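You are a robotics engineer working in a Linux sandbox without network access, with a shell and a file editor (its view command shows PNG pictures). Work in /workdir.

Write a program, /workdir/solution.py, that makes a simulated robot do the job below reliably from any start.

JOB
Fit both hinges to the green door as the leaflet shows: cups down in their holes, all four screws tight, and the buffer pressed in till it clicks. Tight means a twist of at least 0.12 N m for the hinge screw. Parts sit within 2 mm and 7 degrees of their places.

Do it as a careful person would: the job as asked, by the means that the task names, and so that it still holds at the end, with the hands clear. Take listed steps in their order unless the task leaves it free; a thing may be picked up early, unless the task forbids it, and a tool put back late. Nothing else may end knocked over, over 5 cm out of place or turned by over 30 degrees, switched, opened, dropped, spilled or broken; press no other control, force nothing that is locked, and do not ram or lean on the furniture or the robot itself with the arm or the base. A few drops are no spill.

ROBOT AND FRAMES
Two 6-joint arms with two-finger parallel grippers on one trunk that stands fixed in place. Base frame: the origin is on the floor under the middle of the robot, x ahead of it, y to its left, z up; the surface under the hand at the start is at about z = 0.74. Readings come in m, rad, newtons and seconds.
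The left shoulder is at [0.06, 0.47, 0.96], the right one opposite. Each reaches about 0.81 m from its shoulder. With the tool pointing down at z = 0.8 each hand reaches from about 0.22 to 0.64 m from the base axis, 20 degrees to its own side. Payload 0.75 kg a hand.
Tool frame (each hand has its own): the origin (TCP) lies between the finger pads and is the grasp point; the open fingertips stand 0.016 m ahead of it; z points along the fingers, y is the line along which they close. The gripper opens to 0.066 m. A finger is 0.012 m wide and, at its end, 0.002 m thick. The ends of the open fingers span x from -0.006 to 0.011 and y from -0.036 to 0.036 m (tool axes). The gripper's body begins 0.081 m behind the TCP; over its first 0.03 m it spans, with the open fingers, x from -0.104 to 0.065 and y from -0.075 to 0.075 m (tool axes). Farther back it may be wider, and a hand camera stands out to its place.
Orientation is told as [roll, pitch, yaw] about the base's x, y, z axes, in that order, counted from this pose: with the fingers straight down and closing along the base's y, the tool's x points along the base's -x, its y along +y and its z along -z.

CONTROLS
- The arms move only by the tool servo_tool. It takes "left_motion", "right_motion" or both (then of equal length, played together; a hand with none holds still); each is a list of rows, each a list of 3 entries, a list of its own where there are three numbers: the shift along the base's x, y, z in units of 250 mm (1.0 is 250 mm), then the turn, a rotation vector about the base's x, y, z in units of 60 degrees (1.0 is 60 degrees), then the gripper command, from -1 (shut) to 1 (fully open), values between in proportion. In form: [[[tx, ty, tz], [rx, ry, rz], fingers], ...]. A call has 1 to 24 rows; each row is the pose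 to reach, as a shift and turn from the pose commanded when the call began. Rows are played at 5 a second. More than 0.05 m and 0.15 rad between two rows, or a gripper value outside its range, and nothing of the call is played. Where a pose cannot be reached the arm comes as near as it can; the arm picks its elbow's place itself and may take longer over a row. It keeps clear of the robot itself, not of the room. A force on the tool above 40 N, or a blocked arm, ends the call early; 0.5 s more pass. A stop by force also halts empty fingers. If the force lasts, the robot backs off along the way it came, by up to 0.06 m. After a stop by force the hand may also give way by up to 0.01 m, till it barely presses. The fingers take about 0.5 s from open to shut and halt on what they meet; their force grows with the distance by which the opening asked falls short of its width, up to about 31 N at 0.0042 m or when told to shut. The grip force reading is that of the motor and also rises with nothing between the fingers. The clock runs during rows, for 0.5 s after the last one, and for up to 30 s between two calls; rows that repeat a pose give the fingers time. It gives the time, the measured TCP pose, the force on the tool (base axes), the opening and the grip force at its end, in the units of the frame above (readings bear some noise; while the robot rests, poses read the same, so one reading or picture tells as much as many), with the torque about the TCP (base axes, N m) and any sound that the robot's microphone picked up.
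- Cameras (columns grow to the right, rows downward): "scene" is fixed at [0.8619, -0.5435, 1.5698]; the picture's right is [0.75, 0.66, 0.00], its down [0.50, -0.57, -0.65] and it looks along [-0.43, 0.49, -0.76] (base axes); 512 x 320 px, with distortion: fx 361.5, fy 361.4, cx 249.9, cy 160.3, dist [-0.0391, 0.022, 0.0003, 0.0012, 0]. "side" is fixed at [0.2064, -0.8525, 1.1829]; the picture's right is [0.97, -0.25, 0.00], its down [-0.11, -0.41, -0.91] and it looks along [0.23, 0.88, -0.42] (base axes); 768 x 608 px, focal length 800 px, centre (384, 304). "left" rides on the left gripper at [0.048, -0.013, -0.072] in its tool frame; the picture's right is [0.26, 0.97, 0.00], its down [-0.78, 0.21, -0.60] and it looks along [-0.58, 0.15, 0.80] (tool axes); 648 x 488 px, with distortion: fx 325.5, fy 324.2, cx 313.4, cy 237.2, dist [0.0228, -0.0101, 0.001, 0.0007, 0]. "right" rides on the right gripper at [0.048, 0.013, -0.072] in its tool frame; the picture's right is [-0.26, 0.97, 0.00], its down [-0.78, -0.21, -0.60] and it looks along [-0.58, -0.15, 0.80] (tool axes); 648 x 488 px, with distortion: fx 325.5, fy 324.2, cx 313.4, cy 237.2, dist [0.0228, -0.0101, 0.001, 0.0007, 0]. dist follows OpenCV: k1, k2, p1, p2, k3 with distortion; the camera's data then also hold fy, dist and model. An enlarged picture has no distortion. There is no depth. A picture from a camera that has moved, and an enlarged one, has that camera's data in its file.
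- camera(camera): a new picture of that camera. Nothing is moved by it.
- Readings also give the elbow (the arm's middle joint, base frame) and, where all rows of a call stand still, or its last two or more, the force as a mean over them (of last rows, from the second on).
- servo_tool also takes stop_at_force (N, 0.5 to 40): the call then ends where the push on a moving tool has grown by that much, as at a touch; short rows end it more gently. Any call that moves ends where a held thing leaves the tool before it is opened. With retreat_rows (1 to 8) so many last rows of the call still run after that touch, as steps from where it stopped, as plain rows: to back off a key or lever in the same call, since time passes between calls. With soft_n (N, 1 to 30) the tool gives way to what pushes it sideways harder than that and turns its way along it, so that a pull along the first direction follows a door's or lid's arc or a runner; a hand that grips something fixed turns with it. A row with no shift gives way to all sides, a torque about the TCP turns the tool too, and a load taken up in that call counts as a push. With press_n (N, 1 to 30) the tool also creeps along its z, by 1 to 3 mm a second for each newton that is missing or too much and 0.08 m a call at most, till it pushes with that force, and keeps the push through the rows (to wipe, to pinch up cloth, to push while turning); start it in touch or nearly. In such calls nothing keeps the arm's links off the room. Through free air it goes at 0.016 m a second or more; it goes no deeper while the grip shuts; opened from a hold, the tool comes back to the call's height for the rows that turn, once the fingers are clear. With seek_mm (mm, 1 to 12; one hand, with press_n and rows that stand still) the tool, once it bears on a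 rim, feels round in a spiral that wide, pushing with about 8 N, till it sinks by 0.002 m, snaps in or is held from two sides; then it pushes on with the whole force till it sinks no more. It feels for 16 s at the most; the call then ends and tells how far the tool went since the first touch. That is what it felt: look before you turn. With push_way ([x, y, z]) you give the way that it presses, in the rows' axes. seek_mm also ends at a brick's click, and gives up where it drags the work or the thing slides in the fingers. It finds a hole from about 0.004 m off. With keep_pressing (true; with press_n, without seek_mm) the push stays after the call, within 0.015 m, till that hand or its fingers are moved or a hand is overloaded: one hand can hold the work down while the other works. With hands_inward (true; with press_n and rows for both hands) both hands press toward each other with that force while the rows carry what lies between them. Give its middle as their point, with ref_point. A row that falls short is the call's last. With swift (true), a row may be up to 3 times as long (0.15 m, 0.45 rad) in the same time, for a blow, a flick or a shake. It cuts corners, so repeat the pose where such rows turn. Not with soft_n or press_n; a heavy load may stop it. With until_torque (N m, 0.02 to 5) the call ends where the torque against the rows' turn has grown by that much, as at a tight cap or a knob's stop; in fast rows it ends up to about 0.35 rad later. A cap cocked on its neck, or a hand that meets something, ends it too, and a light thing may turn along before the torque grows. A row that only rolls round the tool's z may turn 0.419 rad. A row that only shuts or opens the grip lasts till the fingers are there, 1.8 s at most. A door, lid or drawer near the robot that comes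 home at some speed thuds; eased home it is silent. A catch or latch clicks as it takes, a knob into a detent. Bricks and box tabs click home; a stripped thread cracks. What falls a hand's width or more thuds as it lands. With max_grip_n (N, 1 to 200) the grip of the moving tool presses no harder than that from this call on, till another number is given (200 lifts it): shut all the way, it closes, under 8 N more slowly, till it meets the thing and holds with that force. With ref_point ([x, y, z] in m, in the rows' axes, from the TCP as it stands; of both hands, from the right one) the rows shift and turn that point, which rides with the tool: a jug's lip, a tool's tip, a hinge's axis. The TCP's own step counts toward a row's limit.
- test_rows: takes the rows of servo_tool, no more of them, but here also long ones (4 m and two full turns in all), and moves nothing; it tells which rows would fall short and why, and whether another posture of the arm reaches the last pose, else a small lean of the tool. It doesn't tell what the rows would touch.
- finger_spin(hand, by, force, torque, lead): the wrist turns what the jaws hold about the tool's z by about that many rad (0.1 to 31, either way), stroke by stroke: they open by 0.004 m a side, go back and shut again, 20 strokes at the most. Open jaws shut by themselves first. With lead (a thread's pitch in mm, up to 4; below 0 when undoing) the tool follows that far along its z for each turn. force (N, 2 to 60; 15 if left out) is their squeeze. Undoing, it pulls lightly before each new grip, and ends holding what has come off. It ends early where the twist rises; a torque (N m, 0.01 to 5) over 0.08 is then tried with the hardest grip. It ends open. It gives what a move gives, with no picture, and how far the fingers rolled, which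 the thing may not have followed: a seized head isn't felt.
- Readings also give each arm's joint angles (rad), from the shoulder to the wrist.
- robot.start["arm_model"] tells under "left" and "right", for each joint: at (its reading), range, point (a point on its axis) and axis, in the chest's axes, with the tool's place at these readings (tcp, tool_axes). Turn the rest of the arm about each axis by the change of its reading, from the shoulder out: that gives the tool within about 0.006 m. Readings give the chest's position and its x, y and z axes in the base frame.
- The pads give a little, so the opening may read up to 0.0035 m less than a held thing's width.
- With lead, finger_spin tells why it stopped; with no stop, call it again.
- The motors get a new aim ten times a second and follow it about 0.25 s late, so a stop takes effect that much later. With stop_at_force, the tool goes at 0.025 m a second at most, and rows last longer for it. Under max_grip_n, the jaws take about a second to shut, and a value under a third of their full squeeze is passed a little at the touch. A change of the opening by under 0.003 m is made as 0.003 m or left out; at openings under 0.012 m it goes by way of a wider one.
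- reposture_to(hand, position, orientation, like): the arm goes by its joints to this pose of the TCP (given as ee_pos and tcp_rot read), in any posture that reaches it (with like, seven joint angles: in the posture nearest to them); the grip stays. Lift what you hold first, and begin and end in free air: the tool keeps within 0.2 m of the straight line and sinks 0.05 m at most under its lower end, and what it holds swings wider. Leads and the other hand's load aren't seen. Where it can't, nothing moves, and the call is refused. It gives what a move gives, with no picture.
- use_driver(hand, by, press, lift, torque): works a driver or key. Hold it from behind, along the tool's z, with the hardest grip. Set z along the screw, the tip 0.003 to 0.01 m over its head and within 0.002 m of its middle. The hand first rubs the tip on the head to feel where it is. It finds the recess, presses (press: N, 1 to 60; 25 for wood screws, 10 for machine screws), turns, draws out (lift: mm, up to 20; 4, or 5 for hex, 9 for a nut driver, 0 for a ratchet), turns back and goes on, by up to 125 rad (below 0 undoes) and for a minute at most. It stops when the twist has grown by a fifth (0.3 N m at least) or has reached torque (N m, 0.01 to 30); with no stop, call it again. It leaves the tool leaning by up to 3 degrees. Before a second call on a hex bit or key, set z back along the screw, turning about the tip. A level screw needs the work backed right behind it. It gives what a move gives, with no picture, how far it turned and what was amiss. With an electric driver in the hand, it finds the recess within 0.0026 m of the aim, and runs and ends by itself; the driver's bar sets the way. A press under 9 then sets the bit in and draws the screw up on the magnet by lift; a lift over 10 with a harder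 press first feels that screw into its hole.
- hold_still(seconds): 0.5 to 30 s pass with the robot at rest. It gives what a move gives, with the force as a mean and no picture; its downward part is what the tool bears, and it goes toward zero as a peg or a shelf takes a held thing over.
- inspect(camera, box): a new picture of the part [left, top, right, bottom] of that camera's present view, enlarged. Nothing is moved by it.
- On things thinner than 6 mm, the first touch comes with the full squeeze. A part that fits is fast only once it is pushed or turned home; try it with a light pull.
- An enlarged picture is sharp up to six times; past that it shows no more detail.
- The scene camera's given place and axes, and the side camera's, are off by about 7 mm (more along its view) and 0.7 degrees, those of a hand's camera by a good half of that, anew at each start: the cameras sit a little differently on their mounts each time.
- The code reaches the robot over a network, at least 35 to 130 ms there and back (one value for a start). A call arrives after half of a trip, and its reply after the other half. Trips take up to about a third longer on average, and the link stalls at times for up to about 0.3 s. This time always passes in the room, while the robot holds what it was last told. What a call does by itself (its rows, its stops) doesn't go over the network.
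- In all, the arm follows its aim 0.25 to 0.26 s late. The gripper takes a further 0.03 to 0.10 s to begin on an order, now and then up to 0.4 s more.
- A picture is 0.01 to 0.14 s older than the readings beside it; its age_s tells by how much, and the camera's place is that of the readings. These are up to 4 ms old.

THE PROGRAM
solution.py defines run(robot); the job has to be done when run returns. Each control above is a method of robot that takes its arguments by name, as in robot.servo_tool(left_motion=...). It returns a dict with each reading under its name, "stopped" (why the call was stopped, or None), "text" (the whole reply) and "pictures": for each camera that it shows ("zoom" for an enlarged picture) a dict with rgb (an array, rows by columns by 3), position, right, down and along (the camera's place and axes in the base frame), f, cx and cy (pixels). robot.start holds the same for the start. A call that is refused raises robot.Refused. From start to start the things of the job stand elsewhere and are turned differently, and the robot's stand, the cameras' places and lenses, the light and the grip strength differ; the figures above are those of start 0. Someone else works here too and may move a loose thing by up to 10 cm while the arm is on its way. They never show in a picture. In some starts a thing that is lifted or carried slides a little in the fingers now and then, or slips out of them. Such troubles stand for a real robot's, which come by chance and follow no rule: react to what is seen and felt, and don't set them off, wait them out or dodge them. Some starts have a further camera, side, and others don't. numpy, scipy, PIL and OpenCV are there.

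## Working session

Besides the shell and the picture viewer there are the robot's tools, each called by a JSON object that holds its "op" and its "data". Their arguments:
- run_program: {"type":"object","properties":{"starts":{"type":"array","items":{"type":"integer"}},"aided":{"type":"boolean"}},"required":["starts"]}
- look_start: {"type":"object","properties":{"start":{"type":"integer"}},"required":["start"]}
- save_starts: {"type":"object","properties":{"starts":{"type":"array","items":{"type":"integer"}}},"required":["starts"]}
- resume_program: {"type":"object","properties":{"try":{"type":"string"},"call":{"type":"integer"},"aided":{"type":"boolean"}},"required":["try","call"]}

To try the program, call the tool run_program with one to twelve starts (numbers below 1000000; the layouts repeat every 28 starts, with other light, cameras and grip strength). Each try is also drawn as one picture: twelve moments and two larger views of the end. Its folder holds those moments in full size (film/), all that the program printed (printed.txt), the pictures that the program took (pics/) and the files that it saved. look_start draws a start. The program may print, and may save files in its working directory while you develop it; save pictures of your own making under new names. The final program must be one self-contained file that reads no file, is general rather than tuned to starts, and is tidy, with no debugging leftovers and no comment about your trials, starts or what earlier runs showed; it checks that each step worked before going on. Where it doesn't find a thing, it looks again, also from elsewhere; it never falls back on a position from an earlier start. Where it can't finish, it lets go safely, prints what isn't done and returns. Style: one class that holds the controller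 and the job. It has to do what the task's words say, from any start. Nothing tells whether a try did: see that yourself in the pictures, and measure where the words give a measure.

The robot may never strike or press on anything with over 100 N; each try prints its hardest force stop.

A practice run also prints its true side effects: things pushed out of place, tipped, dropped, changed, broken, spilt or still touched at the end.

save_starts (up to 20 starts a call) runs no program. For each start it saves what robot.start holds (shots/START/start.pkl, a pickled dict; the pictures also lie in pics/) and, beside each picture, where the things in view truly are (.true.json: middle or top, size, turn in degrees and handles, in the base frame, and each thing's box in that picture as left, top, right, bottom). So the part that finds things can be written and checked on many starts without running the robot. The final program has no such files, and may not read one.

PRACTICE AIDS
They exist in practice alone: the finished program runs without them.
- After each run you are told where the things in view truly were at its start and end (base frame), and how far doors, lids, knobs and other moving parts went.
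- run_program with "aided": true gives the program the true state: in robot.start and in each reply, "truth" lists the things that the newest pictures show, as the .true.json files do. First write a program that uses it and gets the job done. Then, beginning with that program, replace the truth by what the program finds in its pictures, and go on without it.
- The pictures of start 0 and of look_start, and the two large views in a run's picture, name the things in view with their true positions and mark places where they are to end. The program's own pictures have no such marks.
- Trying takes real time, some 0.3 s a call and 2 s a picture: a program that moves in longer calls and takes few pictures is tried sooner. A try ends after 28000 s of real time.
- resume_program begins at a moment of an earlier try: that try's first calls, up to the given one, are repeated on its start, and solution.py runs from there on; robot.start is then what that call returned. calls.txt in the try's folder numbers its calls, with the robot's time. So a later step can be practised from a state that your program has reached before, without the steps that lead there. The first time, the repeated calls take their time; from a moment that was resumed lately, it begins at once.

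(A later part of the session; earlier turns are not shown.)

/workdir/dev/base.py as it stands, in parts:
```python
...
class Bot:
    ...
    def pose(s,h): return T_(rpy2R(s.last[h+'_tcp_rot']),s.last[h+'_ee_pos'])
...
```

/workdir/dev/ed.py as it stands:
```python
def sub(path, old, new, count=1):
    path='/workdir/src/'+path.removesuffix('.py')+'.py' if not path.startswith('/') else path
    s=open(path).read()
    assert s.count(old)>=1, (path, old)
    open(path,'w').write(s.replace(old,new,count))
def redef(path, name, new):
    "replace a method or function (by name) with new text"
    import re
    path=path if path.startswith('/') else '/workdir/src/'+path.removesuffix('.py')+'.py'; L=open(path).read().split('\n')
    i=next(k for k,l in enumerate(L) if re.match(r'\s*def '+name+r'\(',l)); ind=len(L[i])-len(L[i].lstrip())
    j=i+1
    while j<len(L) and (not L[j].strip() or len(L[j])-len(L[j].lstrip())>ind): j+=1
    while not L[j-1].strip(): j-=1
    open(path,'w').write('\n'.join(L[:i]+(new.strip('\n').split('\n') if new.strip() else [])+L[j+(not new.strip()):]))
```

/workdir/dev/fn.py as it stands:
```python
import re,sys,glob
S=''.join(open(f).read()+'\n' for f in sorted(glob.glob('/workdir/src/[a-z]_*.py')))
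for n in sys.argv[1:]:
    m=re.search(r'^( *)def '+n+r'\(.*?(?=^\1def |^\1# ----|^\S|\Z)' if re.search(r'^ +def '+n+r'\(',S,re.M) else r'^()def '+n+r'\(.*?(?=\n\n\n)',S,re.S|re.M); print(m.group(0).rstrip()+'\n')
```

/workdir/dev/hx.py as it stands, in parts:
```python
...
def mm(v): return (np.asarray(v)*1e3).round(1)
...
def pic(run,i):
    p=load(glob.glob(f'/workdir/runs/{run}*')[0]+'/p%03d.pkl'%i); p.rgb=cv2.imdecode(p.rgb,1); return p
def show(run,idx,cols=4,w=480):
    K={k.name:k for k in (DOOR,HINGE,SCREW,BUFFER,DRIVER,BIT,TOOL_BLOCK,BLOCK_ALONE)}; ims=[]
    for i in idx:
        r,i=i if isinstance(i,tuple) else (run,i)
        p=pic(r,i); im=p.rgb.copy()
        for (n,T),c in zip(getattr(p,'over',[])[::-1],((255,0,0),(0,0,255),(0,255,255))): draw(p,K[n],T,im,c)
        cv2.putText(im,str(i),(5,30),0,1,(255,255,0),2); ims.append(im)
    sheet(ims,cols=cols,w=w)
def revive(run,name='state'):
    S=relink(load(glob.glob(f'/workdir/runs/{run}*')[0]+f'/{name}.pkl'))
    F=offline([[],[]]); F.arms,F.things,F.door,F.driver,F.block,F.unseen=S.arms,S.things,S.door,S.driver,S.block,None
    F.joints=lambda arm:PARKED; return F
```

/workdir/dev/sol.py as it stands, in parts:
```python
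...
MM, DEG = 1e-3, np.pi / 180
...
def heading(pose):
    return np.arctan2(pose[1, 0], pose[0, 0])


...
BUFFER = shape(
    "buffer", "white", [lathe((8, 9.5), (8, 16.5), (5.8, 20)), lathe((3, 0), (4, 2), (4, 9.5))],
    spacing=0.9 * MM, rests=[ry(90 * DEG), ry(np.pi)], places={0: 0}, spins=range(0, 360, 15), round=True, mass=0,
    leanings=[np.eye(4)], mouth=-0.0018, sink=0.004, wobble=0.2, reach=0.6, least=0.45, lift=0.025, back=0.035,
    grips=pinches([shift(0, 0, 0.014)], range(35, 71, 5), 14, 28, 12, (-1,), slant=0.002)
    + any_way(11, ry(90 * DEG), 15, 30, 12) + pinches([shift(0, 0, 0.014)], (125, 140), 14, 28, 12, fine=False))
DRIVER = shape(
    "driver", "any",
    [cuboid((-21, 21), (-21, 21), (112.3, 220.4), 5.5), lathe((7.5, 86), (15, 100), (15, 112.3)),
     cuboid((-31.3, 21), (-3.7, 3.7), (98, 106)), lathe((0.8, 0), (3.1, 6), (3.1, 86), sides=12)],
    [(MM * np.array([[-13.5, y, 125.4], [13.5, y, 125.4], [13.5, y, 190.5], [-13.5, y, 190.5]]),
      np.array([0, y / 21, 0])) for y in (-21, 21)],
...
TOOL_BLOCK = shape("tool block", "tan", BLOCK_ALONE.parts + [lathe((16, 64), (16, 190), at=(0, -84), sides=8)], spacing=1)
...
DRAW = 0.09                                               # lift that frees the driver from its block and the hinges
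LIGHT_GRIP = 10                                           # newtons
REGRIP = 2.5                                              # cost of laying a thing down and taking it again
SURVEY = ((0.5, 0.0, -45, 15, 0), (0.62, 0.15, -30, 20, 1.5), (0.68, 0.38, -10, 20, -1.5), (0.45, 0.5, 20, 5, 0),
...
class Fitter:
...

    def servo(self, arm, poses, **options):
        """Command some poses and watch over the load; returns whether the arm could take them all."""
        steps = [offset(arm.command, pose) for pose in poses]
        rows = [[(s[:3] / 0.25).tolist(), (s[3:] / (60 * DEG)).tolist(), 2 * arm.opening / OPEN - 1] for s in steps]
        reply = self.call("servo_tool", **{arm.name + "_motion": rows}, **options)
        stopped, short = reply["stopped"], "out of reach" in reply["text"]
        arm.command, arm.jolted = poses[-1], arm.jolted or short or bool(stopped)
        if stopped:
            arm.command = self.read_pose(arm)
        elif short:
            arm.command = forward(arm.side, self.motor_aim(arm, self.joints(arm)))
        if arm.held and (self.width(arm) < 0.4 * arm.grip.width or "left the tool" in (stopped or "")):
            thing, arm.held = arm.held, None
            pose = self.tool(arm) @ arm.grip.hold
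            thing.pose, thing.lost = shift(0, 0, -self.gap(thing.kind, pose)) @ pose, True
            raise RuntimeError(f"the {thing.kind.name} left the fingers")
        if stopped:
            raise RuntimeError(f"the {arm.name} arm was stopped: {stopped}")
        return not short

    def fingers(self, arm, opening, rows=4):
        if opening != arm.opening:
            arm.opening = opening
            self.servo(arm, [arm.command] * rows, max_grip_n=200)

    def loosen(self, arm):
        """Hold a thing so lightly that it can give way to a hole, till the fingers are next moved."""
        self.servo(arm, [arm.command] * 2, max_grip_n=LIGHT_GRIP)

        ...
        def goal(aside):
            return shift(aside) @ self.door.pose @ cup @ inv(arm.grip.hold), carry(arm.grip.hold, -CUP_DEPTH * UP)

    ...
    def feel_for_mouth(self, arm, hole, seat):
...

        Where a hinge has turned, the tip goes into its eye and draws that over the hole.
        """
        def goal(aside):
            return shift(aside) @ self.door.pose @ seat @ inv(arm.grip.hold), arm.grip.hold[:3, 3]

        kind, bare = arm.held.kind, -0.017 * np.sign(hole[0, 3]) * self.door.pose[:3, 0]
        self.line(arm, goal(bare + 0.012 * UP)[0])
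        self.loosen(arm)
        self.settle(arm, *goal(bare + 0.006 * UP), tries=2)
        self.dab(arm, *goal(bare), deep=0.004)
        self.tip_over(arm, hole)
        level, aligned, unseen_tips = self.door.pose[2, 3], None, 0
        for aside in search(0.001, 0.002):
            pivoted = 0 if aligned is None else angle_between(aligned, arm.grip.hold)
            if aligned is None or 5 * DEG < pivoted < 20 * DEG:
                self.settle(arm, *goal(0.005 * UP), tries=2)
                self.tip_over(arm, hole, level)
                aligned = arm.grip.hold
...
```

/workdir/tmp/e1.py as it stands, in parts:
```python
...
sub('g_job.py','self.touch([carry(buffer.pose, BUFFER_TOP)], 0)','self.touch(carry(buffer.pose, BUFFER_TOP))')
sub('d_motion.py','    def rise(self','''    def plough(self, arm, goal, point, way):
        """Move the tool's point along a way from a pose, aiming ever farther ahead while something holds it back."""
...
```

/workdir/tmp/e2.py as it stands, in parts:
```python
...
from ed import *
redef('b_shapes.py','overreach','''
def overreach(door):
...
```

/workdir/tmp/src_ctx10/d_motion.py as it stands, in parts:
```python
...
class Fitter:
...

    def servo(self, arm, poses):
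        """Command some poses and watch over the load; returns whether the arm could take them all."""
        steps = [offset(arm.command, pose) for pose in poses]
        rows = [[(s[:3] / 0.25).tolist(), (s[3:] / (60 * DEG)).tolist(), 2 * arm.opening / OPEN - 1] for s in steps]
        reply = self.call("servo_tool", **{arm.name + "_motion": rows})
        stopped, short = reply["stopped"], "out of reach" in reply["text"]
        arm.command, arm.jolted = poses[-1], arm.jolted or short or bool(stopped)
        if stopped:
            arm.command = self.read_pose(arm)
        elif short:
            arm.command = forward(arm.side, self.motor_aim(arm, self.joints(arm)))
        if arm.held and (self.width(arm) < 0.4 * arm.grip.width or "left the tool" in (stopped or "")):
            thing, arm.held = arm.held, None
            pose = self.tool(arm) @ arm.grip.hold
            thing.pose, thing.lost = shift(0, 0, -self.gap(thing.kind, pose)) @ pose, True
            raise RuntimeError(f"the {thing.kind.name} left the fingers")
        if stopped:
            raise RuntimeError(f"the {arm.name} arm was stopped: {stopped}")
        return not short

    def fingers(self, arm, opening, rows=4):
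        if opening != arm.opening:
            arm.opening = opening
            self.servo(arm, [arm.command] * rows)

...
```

```bash
cd /workdir && awk '$1>=500 && $1<=520' runs/053_start43/log.txt | cut -c1-120; awk '$1>=386 && $1<=439' runs/053_start43/log.txt | grep -E 'hold|dab|tip|FAIL' | cut -c1-150
```

```text
501 door True 0.95 [514.6  48.7] 1.20 pic 122
504    dab [ 0.5 -0.9  0.4] deep 0 
505    dab [1.1 1.3 1.7] deep 0 
506    dab [1.1 1.  0.2] deep 0.004 
507 hold True 0.84 w 15.0 [-0.3  0.8  0.5] [ 0.3  0.8 -0.3]  pic 123
507 door True 0.80 [514.6  49.1] 1.17 pic 123
507 tip [18.3  2.2  0. ] ([0.426, 0.049, 0.768], 1)
508    dab [-1.2 -1.1 -0.5] deep 0 
509    dab [ 0.1 -0.8 -0.8] deep 0 
510 hold True 0.90 w 15.0 [0.  1.  0.2] [ 0.3  0.9 -0.2]  pic 124
510 door True 0.76 [514.1  48.7] 1.22 pic 124
510 tip [ 1.2 -1.   4.1] ([0.409, 0.046, 0.772], 1)
511    dab [-0.1  1.4 -3.7] deep 0.004 
512 hold True 0.70 w 15.0 [ 0.3  0.6 -0. ] [ 0.3  0.9 -0.3]  pic 125
512 door True 0.85 [514.2  46. ] 1.23 pic 125
512 tip [ 0.2  4.3 -3.7] ([0.407, 0.047, 0.765], 1)
513    shove [-0.2 -4.3  0. ]
514 hold True 0.73 w 15.0 [ 0.5 -2.4 -0.2] [ 0.3  0.9 -0.3]  pic 126
514 door True 0.84 [514.   43.1] 1.37 pic 126
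514 tip [-0.7  5.4 -2. ] ([0.406, 0.046, 0.766], 7)
515    shove [ 0.7 -5.4  0. ]
516 hold True 0.87 w 15.0 [ 0.7 -4.2 -0.3] [ 0.3  0.9 -0.2]  pic 127
516 door True 0.86 [513.9  41.5] 1.41 pic 127
516 tip [-1.1  2.7  0.5] ([0.406, 0.042, 0.769], 8)
517    dab [-0.5  0.6  0.2] deep 0 
518    dab [ 0.4 -0.5 -0.3] deep 0 
519 hold True 0.91 w 15.0 [ 0.8 -4.4 -0.2] [ 0.3  0.9 -0.3]  pic 128
519 door True 0.79 [514.   40.4] 1.41 pic 128
519 tip [ 0.2 -1.1  4.5] ([0.408, 0.039, 0.773], 2)
520    dab [1.6 1.  0.2] deep 0.004 
388    dab [ 1.7 -0.3  2.8] deep 0 
389    dab [-1.2  0.3 -2. ] deep 0 
390    dab [1.5 1.5 0.6] deep 0.004 
391 hold True 0.68 w 9.9 [-1.2 -3.5  0.6] [-0.4  0.5  1.2]  pic 92
391 tip [-14.6   1.2   0. ] ([0.593, -0.041, 0.767], 3)
392    dab [-1.1 -0.8 -0.9] deep 0 
393    dab [0.5 1.9 3.4] deep 0 
394 hold True 0.60 w 9.9 [-1.  -4.2  0.5] [-0.5  0.6  1.2]  pic 93
394 tip [0.1 1.9 8.5] ([0.608, -0.04, 0.775], 3)
395    dab [-1.3  1.7 -1.4] deep 0.0013 
396 hold True 0.67 w 9.9 [  4.8 -16.   -2.2] [-0.3  0.2  1.7]  pic 94
396 tip [ 1.9  1.8 -1.5] ([0.606, -0.041, 0.766], 14)
417    dab [-0.4  0.1 -0.2] deep 0 
418    dab [0.4 1.6 2.1] deep 0.002 
419    dab [0.5 0.9 2.3] deep 0.002 
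422 hold True 0.67 w 9.4 [-1.6  1.2  0.3] [-1.2  0.3  1.3]  pic 100
425 hold True 0.65 w 9.4 [-1.6  1.7  0.1] [-1.2  0.4  1.4]  pic 101
430    dab [0.7 0.4 1.6] deep 0 
431    dab [0.6 0.3 0.6] deep 0 
432    dab [2.  0.2 0.2] deep 0.004 
433 hold True 0.62 w 9.9 [-1.3  2.6  0.2] [-1.2  0.3  1.4]  pic 103
433 tip [-14.3   0.    0. ] ([0.595, -0.042, 0.767], 7)
434    dab [-1.  -1.2 -1.2] deep 0 
435    dab [-0.4  1.2  0.7] deep 0 
436 hold True 0.67 w 9.9 [-1.6  2.3  0.4] [-1.3  0.3  1.3]  pic 104
436 tip [-0.4  1.1  5.8] ([0.609, -0.041, 0.772], 5)
437    dab [-1.   0.9 -0.1] deep 0.0013 
438 hold True 0.53 w 9.9 [ 0.8  1.  -0.9] [-2.1  0.2  0.4]  pic 105
438 tip [-0.  -0.7  1.2] ([0.609, -0.041, 0.768], 11)
439 FAIL the screw left the fingers | ('stopped in row 3 (right hand): the force on the tool passed its limit at 40 N (the readings are from after the
```

```bash
cd /workdir && python -c "
import sys; sys.path.insert(0,'dev')
from hx import *
show('053_start43',[123,124,125,131,93,94,104,105],4,400)"; grep -A3 '^439' runs/053_start43/log.txt | head -3 | cut -c1-400; for s in 45:356 46:322; do grep -B7 "^${s#*:} FAIL" runs/053_start${s%:*}/log.txt | cut -c1-200; done
```

```text
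439 FAIL the screw left the fingers | ('stopped in row 3 (right hand): the force on the tool passed its limit at 40 N (the readings are from after the stop); the commanded pose is now the measured one', 0.0656, 0.0019)
440 STEP see whether a screw is in its hole look_again t=992 real=978
442 take_aim False
343    dab [ 0.7 -0.   0.4] deep 0.002 
344    shut w 9.8
346 hold True 0.65 w 9.8 [-2.6 -2.7  1.3] [-0.1  0.3 -0. ]  pic 79
350 hold True 0.69 w 9.8 [-2.1 -2.8  0.8] [-0.1  0.4 -0.1]  pic 80
351 door True 0.66 [506.   45.3] -0.90 hinge 0.3 [0.0, 0.0] pic 81
354    dab [-1.1  0.7 -1.7] deep 0 
355    dab [ 0.3 -0.6  2. ] deep 0 
356 FAIL the screw left the fingers | ('stopped in row 1 (left hand): the held thing left the tool; the commanded pose is now the measured one', 0.0, 0.0658)
318 door False 0.00 [502.7   1.2] 0.35 hinge 0.1 [0.0, 0.0] pic 75
318 tip [-11.8  -1.7   0. ] ([0.592, 0.136, 0.767], 18)
319    dab [-2.4  0.8 -1.2] deep 0 
320    dab [0.4 1.2 0.6] deep 0 
321 hold True 0.59 w 10.1 [-2.9 -5.3 -0.5] [ 1.3 -0.9 -0.9]  pic 76
321 door True 0.71 [506.1   0.8] 0.61 hinge 0.7 [0.0, 0.0] pic 76
321 tip [ 0.8 -0.7  5.8] ([0.604, 0.138, 0.773], 6)
322 FAIL the screw left the fingers | ('stopped in row 8 (left hand): the held thing left the tool; the commanded pose is now the measured one', 0.0, 0.0659)
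```

View /workdir/tmp/a.png

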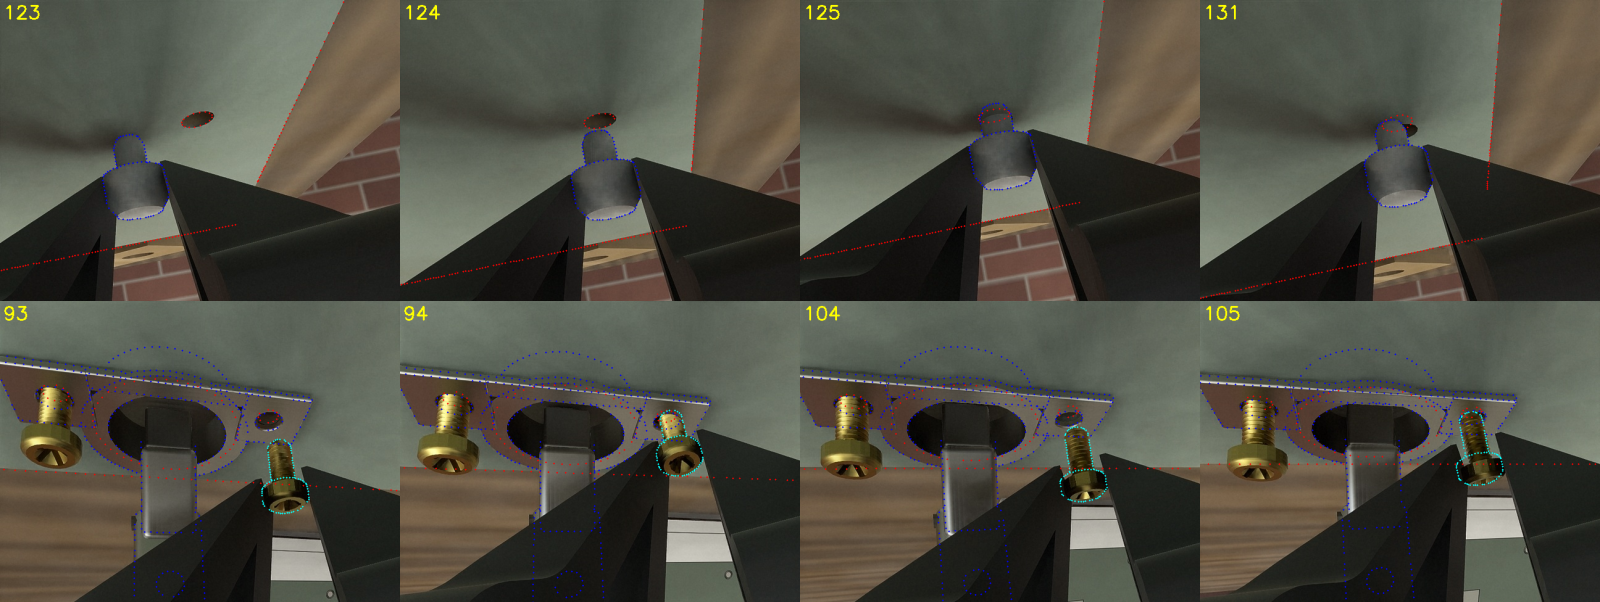

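```bash
cd /workdir && awk '$1>=420 && $1<=433' runs/053_start45/log.txt | grep -E 'hold|tip' | cut -c1-120; python - <<'E'
import sys; sys.path.insert(0,'dev')
from hx import *
show('053_start45',[98,99,100,101,102,103],3,400)
F=revive('053_start44')
b=[t for t in F.things if t.kind is BUFFER][0]; print(b.pose.round(3),b.misses,[(t.kind.name,mm(t.pose[:3,3]),round(heading(t.pose)/DEG)) for t in F.things if t.kind.flat or t.kind in (DRIVER,TOOL_BLOCK)])
E
awk '$1>=345' runs/053_start44/log.txt | cut -c1-100 | head -20; grep -n buffer runs/053_start44/log.txt | head -3 | cut -c1-150
```

```text
421 hold True 0.63 w 10.1 [ 5.8 -1.8 -6.6] [ 0.3 -0.3  2.6]  pic 98
421 tip [-0.7 -1.4  4.9] ([0.603, -0.042, 0.771], 8)
423 hold True 0.55 w 10.1 [ 6.3 -1.2 -7.5] [ 0.2 -0.3  2.6]  pic 99
423 tip [ 2.2 -0.8  2.2] ([0.606, -0.041, 0.769], 8)
425 hold False 0.27 w 10.2 [ 6.3 -1.2 -7.5] [ 0.2 -0.3  2.6]  pic 100
425 tip None ([0.606, -0.037, 0.769], 35)
427 hold False 0.26 w 10.2 [ 6.3 -1.2 -7.5] [ 0.2 -0.3  2.6]  pic 101
427 tip None ([0.605, -0.037, 0.771], 35)
429 hold False 0.22 w 10.2 [ 6.3 -1.2 -7.5] [ 0.2 -0.3  2.6]  pic 102
429 tip None ([0.605, -0.037, 0.772], 35)
433 hold True 0.38 w 10.2 [  6.7 -38.1  -4.8] [-4.  -0.   1.9] ROUGH pic 103
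[[ 0.   -0.99 -0.11  0.7 ]
 [-0.   -0.11  0.99  0.28]
 [-1.   -0.   -0.    0.75]
 [ 0.    0.    0.    1.  ]] 1 [('hinge block', array([511.2, 357.7, 740. ]), 0), ('screw block', array([ 449.5, -232.4,  740. ]), 4), ('tool block', array([ 683.1, -248.3,  746.8]), -21), ('driver', array([ 686.1, -246.8,  745.5]), -19)]
345 door True 0.65 [501.9  51.7] 0.28 hinge 0.0 [0.0, 0.0] pic 85
345 stands True 0.68 [ 1.3 -0.2] [-0.2 -0.2 -0.4] ([0.602, -0.043, 0.766], 0) pic 85
345 STEP set the buffer stand t=777 real=735
345 FAIL no grip brings the buffer to its place | 
346 STEP set the buffer stand t=783 real=740
352 examine buffer [699. 292. 744.] True 0.49
354 examine buffer [713. 288. 748.] True 0.46
356 examine buffer [630. 115. 762.] False 0.33
357 examine buffer [855. 325. 744.] False 0.27
358 examine buffer [ 630. -115.  762.] False 0.31
361 examine buffer [850. 320. 744.] False 0.20
362 examine buffer [625. 250. 762.] False 0.31
363 examine buffer [760. 310. 744.] False 0.16
366 examine buffer [710. 300. 744.] False 0.37
367 examine buffer [630. 245. 762.] False 0.23
368 examine buffer [630. 105. 762.] True 0.52
370 examine buffer [629. 114. 766.] False 0.10
373 examine buffer [680. 295. 744.] False 0.41
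376 examine buffer [630. 135. 762.] False 0.38
379 examine buffer [730. 305. 744.] False 0.21
197:345 STEP set the buffer stand t=777 real=735
198:345 FAIL no grip brings the buffer to its place | 
199:346 STEP set the buffer stand t=783 real=740
```

View /workdir/tmp/a.png

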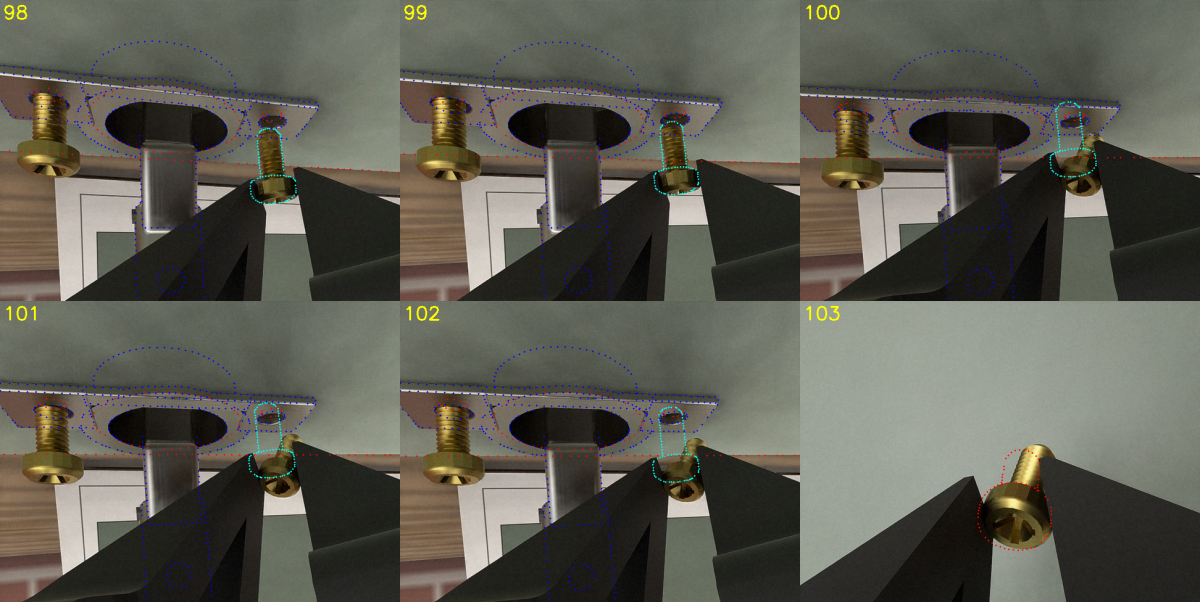

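```bash
cd /workdir && python - <<'E'
import sys; sys.path.insert(0,'dev')
from ed import *
redef('d_motion','loosen','')
sub('d_motion','self.servo(arm, [arm.command] * rows, max_grip_n=200)','self.servo(arm, [arm.command] * rows)')
sub('d_motion','def servo(self, arm, poses, **options):','def servo(self, arm, poses):')
sub('d_motion','''**{arm.name + "_motion": rows}, **options)''','''**{arm.name + "_motion": rows})''')
sub('b_shapes','LIGHT_GRIP = 10                                           # newtons\n','')
sub('g_job','        self.loosen(arm)\n','')
sub('g_job','self.dab(arm, *goal(bare), deep=0.004)','self.dab(arm, *goal(bare), deep=0.003)')
E
grep -n "def " src/e_look.py | awk '{printf "%s ", $3}' | sed 's/(self,//g'; echo; python dev/fn.py survey candidates examine find_again; head -32 runs/053_start44/log.txt | cut -c1-100
```

```text
snapshot picture overview(self): place_picture viewpoint look_from_above add_view calibrate door(x): misses(x): first_sight(self): level gap ground suspects on_table follow_edges best_fit fits(poses, merit(fit): rested(poses): refine examine confirm find on_door views(self): find_furniture spot_driver align_furniture(self): find_driver find_block survey(self): find_again move_door fit_door fit_flange best(poses, find_door(self): 
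    def survey(self):
        """Look the table over, calibrate both arms on the door, and find all the parts."""
        self.unseen, self.things = unseen(0.26), []
        for arm in self.arms:
            arm.views, arm.bias, arm.mount = [], np.zeros(6), np.eye(4)
            self.park(arm)
        overview = self.overview()
        for arm in self.arms:
            for x, y, azimuth, tilt, roll in SURVEY:
                self.add_view(arm, [x, y * arm.side, TABLE], 0.42, [tilt], [azimuth], roll)
        self.first_sight()
        self.find_furniture(overview)
        self.unseen = unseen(0.09)
        for arm in self.arms[::-1]:
            for x, y, tilt, roll in CLOSER:
                self.add_view(arm, carry(self.door.pose, [x, y * arm.side, 0]), 0.3, [tilt, tilt - 10, tilt + 10], range(-90, 1, 15), roll)
        self.calibrate([(16, 8, 4, 2), (5, 3, 1.5)])
        self.align_furniture()
        self.find_driver(self.views() + [overview])
        self.find(HINGE, 2)
        self.unseen = None
        self.find(SCREW, 4)
        self.find(BUFFER, 1)
        self.surveyed = self.driver.fast = True
        for arm in self.arms:
            arm.views = []

  0 STEP find the parts and the tools g t=0 real=0
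 31 spot driver d=[-2.5 -0.5  0. ] axis 0.0 yaw 2.6 (tilt 0)
 50 spot driver d=[-2.5 -0.5  0. ] axis 0.0 yaw 2.6 (tilt 0)
 54 driver 0.63 block 0.94 driver d=[-1.7  4.9 -0.6] axis 1.1 yaw 2.3 (tilt 0) block turn -2.4 pic 1
 77 survey ['hinge block d=[-3.8 -2.3 -0. ] axis 0.0 yaw 0.1 (tilt 0)', 'screw block d=[-2.5  0.6  0
 77 STEP fit hinge 1 fit_hinge t=244 real=207
 77 grip hinge left fine z [ 0.82  0.   -0.57] x [0.6 0.  0.8] q [-0.2  0.9  1.1  1.1  1.1  1.3]
 80 refine hinge True 0.63 pic 25
 82    dab [-0.9  0.6 -2.3] deep 0 
 83    dab [ 0.3  0.  -0.3] deep 0 
 84    dab [-0.  -1.   0.1] deep 0.0 
 85    shut w 17.3
 87 hold True 0.62 w 17.3 [-0.3 -0.7 -0.5] [-1.2 -0.3 -0.7]  pic 26
 90 hold True 0.60 w 17.3 [-0.3 -0.8 -0.2] [-1.6 -0.4 -0.2]  pic 27
 92    dab [-1.1 -0.6 -2.3] deep 0 
 93    dab [ 0.4 -0.7  1.3] deep 0.003 
 97 refine hinge True 0.53 pic 28
 97 set down
 97 grip hinge right fine z [ 0.82  0.   -0.57] x [0.6 0.  0.8] q [ 1.1  0.7  1.4 -0.3  0.5  0.5]
104 refine hinge True 0.55 pic 29
106    dab [-1.1  0.1 -2.1] deep 0 
107    dab [ 0.1 -0.1  0.3] deep 0 
108    dab [0.9 0.7 0.2] deep 0.0 
109    shut w 17.3
111 hold True 0.62 w 17.3 [-0.1  1.1 -0.4] [-0.4  0.3 -0.1]  pic 30
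114 hold True 0.61 w 17.3 [ 0.   0.9 -0.4] [-0.2  0.2 -0.4]  pic 31
116 door True 0.83 [501.9  51.8] 0.41 pic 32
118 hold True 0.64 w 17.3 [ 0.4  0.8 -0.5] [-0.2  0.2 -0.4]  pic 33
120    dab [ 0.1 -0.2 -2.9] deep 0 
121    dab [-0.  -0.2  0.4] deep 0 
122    dab [ 1.2  1.3 -3.8] deep 0.007 
123 hold True 0.66 w 17.3 [ 0.5  0.9 -0.4] [ 0.2  0.3 -0.8]  pic 34Traceback (most recent call last):
  File "/workdir/dev/fn.py", line 4, in <module>
    m=re.search(r'^( *)def '+n+r'\(.*?(?=^\1def |^\1# ----|^\S|\Z)' if re.search(r'^ +def '+n+r'\(',S,re.M) else r'^()def '+n+r'\(.*?(?=\n\n\n)',S,re.S|re.M); print(m.group(0).rstrip()+'\n')
                                                                                                                                                                     ^^^^^^^
AttributeError: 'NoneType' object has no attribute 'group'
```

```bash
cd /workdir && python dev/fn.py suspects on_table best_fit refine examine confirm find find_again blobs 2>&1 | grep -v '^Traceback' | head -190; grep -n "^def " src/c_vision.py | awk '{printf "%s ", $2}'
```

```text
    def suspects(self, kind, pictures, but=None):
        """Places that look like a thing of this kind and hold nothing known, with their merits."""
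        points = np.dstack([PLAN, self.level(PLAN) + kind.size / 7])
        tall = [planes for thing in self.things if thing.kind is LEAFLET for planes in solids(LEAFLET, thing.pose)]
        pixels = [project(picture, points) for picture in pictures]
        seen = [sample(unhindered(picture), at) * ~hidden(points.reshape(-1, 3), picture.pose[:3, 3], tall).reshape(at.shape[:2])
                for picture, at in zip(pictures, pixels)]
        merit = sum(weight * sample(salience(picture, "orange" if kind is DRIVER else kind.look, kind.size), at)
                    for picture, at, weight in zip(pictures, pixels, seen)) / (sum(seen) + 0.3)
        around = np.ones((int(kind.size / CELL / 3) * 2 + 5,) * 2)
        peaks = (merit > 0.05) & (merit == cv2.dilate(merit, around)) & self.on_table(points)
        points, merit = points[peaks], merit[peaks]
        for thing in self.things:
            if thing is not but and not thing.kind.flat:
                for pose, half in thing.kind.boxes:
                    merit *= box_distance(points, thing.pose @ pose, half) > 0.008
        return [(merit[i], points[i]) for i in np.argsort(-merit) if merit[i] > 0]

    def on_table(self, points):
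        x, y, _ = np.moveaxis(carry(inv(self.table), points), -1, 0)
        return (x > -0.2) & (x < 0.45) & (abs(y) < 0.59)

    def best_fit(self, picture, thing, poses, loose=1.0):
        """The best fit to a picture from some first guesses, as a score and a pose.

        A usual way of resting is preferred, and a pose that floats or sinks counts for less.
        """
        kind = thing.kind
        windows = np.array([3, 2, 1.3, 0.8, 0.6]) * kind.reach

        def fits(poses, tilt, height):
            doubt = np.r_[tilt, tilt, 0.15, 0.005, 0.005, height] * loose
            return [self.follow_edges(picture, thing, kind if loose > 1 else shaded(kind), pose, doubt, windows) for pose in poses]

        def merit(fit):
            return fit.score * min(fit.share / (0.35 if loose > 1 else 0.1), 1) - min(25 * max(abs(self.gap(kind, fit.pose)) - 0.002, 0), 0.3)

        def rested(poses):
            return [self.ground(picture, kind, pose) for pose in (at_rest(kind, pose) for pose in poses) if pose is not None]

        free = sorted(fits(poses, 0.05, 0.003), key=merit)[-3:]
        seated = fits(rested(poses + [fit.pose for fit in free]), 0.003, 0.0007)
        for _ in range(3 * (kind is HINGE and loose > 1)):
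            best = max(free, key=merit).pose
            pivot = shift(best[:3, 3])
            free += fits([self.ground(picture, kind, pivot @ rz(a) @ ry(0.13) @ rz(-a) @ inv(pivot) @ best)
                          for a in circle(6)], 0.05, 0.002)
        return max([(merit(fit), fit.pose) for fit in seated] + [(merit(fit) - 0.08, fit.pose) for fit in free],
                   key=lambda result: result[0])

    def refine(self, picture, thing):
        """Correct a thing's pose from a picture; returns whether it is about where it was thought to be."""
        kind, pivot = thing.kind, shift(carry(thing.pose, thing.kind.middle))
        thing.score, pose = self.best_fit(picture, thing, [thing.pose])
        if thing.score < kind.least + 0.15:
            poses = [pivot @ rz(angle * DEG) @ inv(pivot) @ thing.pose for angle in both_ways(0, 8, 16)[1:]]
            thing.score, pose = max((thing.score, pose), self.best_fit(picture, thing, sweep(picture, kind, poses, 0.01, 3)),
                                    key=lambda fit: fit[0])
        if thing.score > kind.least:
            thing.pose = pose
        return thing.score > kind.least

    def examine(self, arm, thing, point, picture=None):
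        """Look closely round a point for a thing, resting in a usual way or leaning on something."""
        kind, (score, pose) = thing.kind, (0, None)
        reach = 0.012 + kind.size / 4
        picture = picture or self.picture(arm, point, kind.size + 2 * reach)
        known = [carry(other.pose, kind.middle) for other in self.things if other.kind is kind and other is not thing]
        for group in (kind.rests, kind.leanings, kind.rests):
            poses = [resting(kind, rz(angle) @ attitude, *point[:2], self.level(point[:2], -kind.size / 9))
                     for attitude in group for angle in circle(36)]
            poses = [pose for pose in (sweep(picture, kind, poses, reach, 12) if poses and score < 0.6 else ())
                     if all(norm(carry(pose, kind.middle) - middle) > kind.size / 3 for middle in known)]
            if poses:
                score, pose = max((score, pose), self.best_fit(picture, thing, poses, 2.0), key=lambda fit: fit[0])
            if score > 0.3:
                point = carry(pose, kind.middle)
        thing.score = score
        if score > kind.least:
            thing.pose = pose
        return score > kind.least

    def confirm(self, thing, sure=0.55):
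        """Take a second look, from another side, at a thing that fitted only fairly."""
        middle = carry(thing.pose, thing.kind.middle)
        thing.lost = not self.on_table(middle) or thing.score < sure and not (
            self.examine(self.look_from_above(middle, (25, 10, 40), chance=1.0, but=thing), thing, middle)
            and norm(carry(thing.pose, thing.kind.middle) - middle) < 0.008)
        return not thing.lost

    def find(self, kind, count):
        """Find so many things of a kind, looking closely at the likeliest places in the views so far."""
        refuted = []
        for attempt in range(12 + 2 * count):
            if sum(thing.kind is kind for thing in self.things) == count:
                return
            suspects = [(merit * (0.3 if self.on_door(point) else 1), point) for merit, point in
                        self.suspects(kind, self.views())
                        if all(norm(point - other) > 0.02 for other in refuted)]
            if not suspects or attempt > count + 3 and attempt % 2:
                place = carry(self.door.pose, self.rng.uniform([-0.15, -0.5, -BOARD], [0.25, 0.5, -BOARD]))
                arm = self.look_from_above(place, chance=1.0)
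                arm.views.append(self.picture(arm))
                continue
            point, thing = max(suspects, key=lambda suspect: suspect[0])[1], new(kind, None)
            if self.examine(self.look_from_above(point), thing, point) and self.confirm(thing):
                self.things.append(thing)
            else:
                refuted.append(point)
        raise RuntimeError(f"a {kind.name} is not found")

    def find_again(self, thing):
        """Search ever wider round the place where a thing was last known to be."""
        thing.lost = True
        if thing is self.driver and thing.pose[2, 2] > 0.9 and thing.pose[2, 3] < TABLE + 0.012:
            return self.find_driver([])
        known, last, refuted = thing.pose, carry(thing.pose, thing.kind.middle), []
        last[2] = self.level(last[:2]) + thing.kind.size / 7
        for attempt in range(8):
            place = last + np.r_[self.rng.normal(0, 0.03 * attempt, 2), 0]
            arm = self.look_from_above(place, chance=attempt / 2, but=thing)
            if attempt == 0 and self.examine(arm, thing, place) and self.confirm(thing):
                return
            suspects = [(merit - norm(point - last), point) for merit, point in self.suspects(thing.kind, [self.picture(arm)], thing)
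                        if sum(norm(point - other) < 0.02 for other in refuted) < 2]
            for _, point in sorted(suspects, key=lambda suspect: -suspect[0])[:3]:
                if self.examine(arm, thing, point) and self.confirm(thing, 0.7):
                    return
                refuted.append(point)
            thing.pose = known
        raise RuntimeError(f"a {thing.kind.name} is not found again")

  File "/workdir/dev/fn.py", line 4, in <module>
    m=re.search(r'^( *)def '+n+r'\(.*?(?=^\1def |^\1# ----|^\S|\Z)' if re.search(r'^ +def '+n+r'\(',S,re.M) else r'^()def '+n+r'\(.*?(?=\n\n\n)',S,re.S|re.M); print(m.group(0).rstrip()+'\n')
                                                                                                                                                                     ^^^^^^^
AttributeError: 'NoneType' object has no attribute 'group'
project(picture, sight_lines(picture, on_level(picture, scale(picture, sample(image, hidden(points, cached(function): finger_solids(tool, unhindered(picture): tones(picture): coloured(picture, salience(picture, slopes(picture, contrast(look, edges(picture, skin(kind, solids(kind, track(picture, sweep(picture, is_orange(picture, table_tint(pictures, stamp(pictures, face(low, 
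```

```bash
cd /workdir && python dev/fn.py tones coloured salience contrast; python - <<'E'
import sys; sys.path.insert(0,'dev')
from hx import *
L=[]
for i in range(0,25):
    p=pic('053_start44',i); L.append((i,p.n,None if p.point is None else mm(p.point).round().tolist(),[o[0] for o in getattr(p,'over',[])]))
print([l for l in L if l[0]>13])
show('053_start44',[21,22,23,24,86,87,88,89],4,400)
E
```

```text
def tones(picture):
    """Green over red, green over blue and brightness, as logarithms."""
    r, g, b = np.moveaxis(np.log(cv2.GaussianBlur(picture.rgb.astype(np.float32), (0, 0), 1.0) + 12), 2, 0)
    return np.dstack([g - r, g - b, (r + g + b) / 3])

def coloured(picture, look):
    """How well each pixel has a large thing's colour, judged against the table's."""
    a, b, v = np.moveaxis(tones(picture) - picture.tint, 2, 0)
    mask = {"green": (a > 0.2) & (v > -0.3), "white": (a > 0.06) & (b < -0.1) & (v > -0.1),
            "orange": (a < -0.35) & (b > 0.3), "yellow": (a > -0.3) & (b > 0.55),
            "tan": (abs(a) < 0.08) * (abs(b - 0.06) < 0.12) * np.clip(v / 0.4, 0, 1)}[look].astype(np.float32)
    if look == "orange":                                  # the handle's black pads count as well
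        mask = cv2.morphologyEx(cv2.medianBlur(mask, 5), cv2.MORPH_CLOSE, np.ones((31, 31)))
    return mask

def salience(picture, look, size):
    """How much each pixel looks like a small thing on bare wood or on the door."""
    dots = scale(picture, on_level(picture, np.array(picture.rgb.shape[1::-1]) / 2, TABLE))
    covered = unhindered(picture) < 0.99
    tone = (tones(picture) - picture.tint)[tuple(distance_transform_edt(covered, return_indices=True)[1])]
    coarse = np.clip(tone * 100 + 128, 0, 255).astype(np.uint8)
    ground = (cv2.medianBlur(coarse, min(int(0.03 * dots) * 2 + 3, 201)) - 128.0) / 100
    (a, b, v), (da, db, dv) = np.moveaxis(ground, 2, 0), np.moveaxis(tone - ground, 2, 0)
    wood, door = (abs(a - 0.02) < 0.1) & (abs(b) < 0.13) & (v > -0.6), (a > 0.18) & (b > -0.18) & (v > -0.1)
    measure = {"brass": (wood | door) * (a + da > -0.25) * db / 0.3,
               "white": (wood | door) * (b + db < -0.1) * np.minimum(dv / 0.3, -db / 0.05),
               "orange": coloured(picture, "orange"),
               "any": wood * (da - db - 0.03) / 0.1 + door * (abs(dv) - 0.1) / 0.3}[look]
    return cv2.GaussianBlur((np.clip(measure, 0, 1) * ~covered).astype(np.float32), (0, 0), size * dots / 7)

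def contrast(look, dx, dy, nx, ny):
    """Strength of an edge with outward normal nx, ny; a thing is brighter than its surroundings in its look."""
    across, along = dx * nx + dy * ny, dy * nx - dx * ny
    strength = np.sqrt(np.maximum((across ** 2 - 3 * along ** 2).sum(-1), 0))
    return strength if look == "any" else strength * (across[..., 0] < 0)

[(14, 46, None, []), (15, 50, None, []), (16, 54, [682.0, -252.0, 866.0], ['driver', 'block']), (17, 57, [395.0, 470.0, 757.0], ['hinge']), (18, 60, [685.0, 425.0, 757.0], ['hinge']), (19, 62, [345.0, -25.0, 743.0], ['screw']), (20, 67, [545.0, -370.0, 743.0], ['screw']), (21, 69, [345.0, -210.0, 743.0], ['screw']), (22, 71, [370.0, -315.0, 743.0], ['screw']), (23, 75, [680.0, 295.0, 744.0], ['buffer']), (24, 77, [703.0, 294.0, 748.0], ['buffer'])]
```

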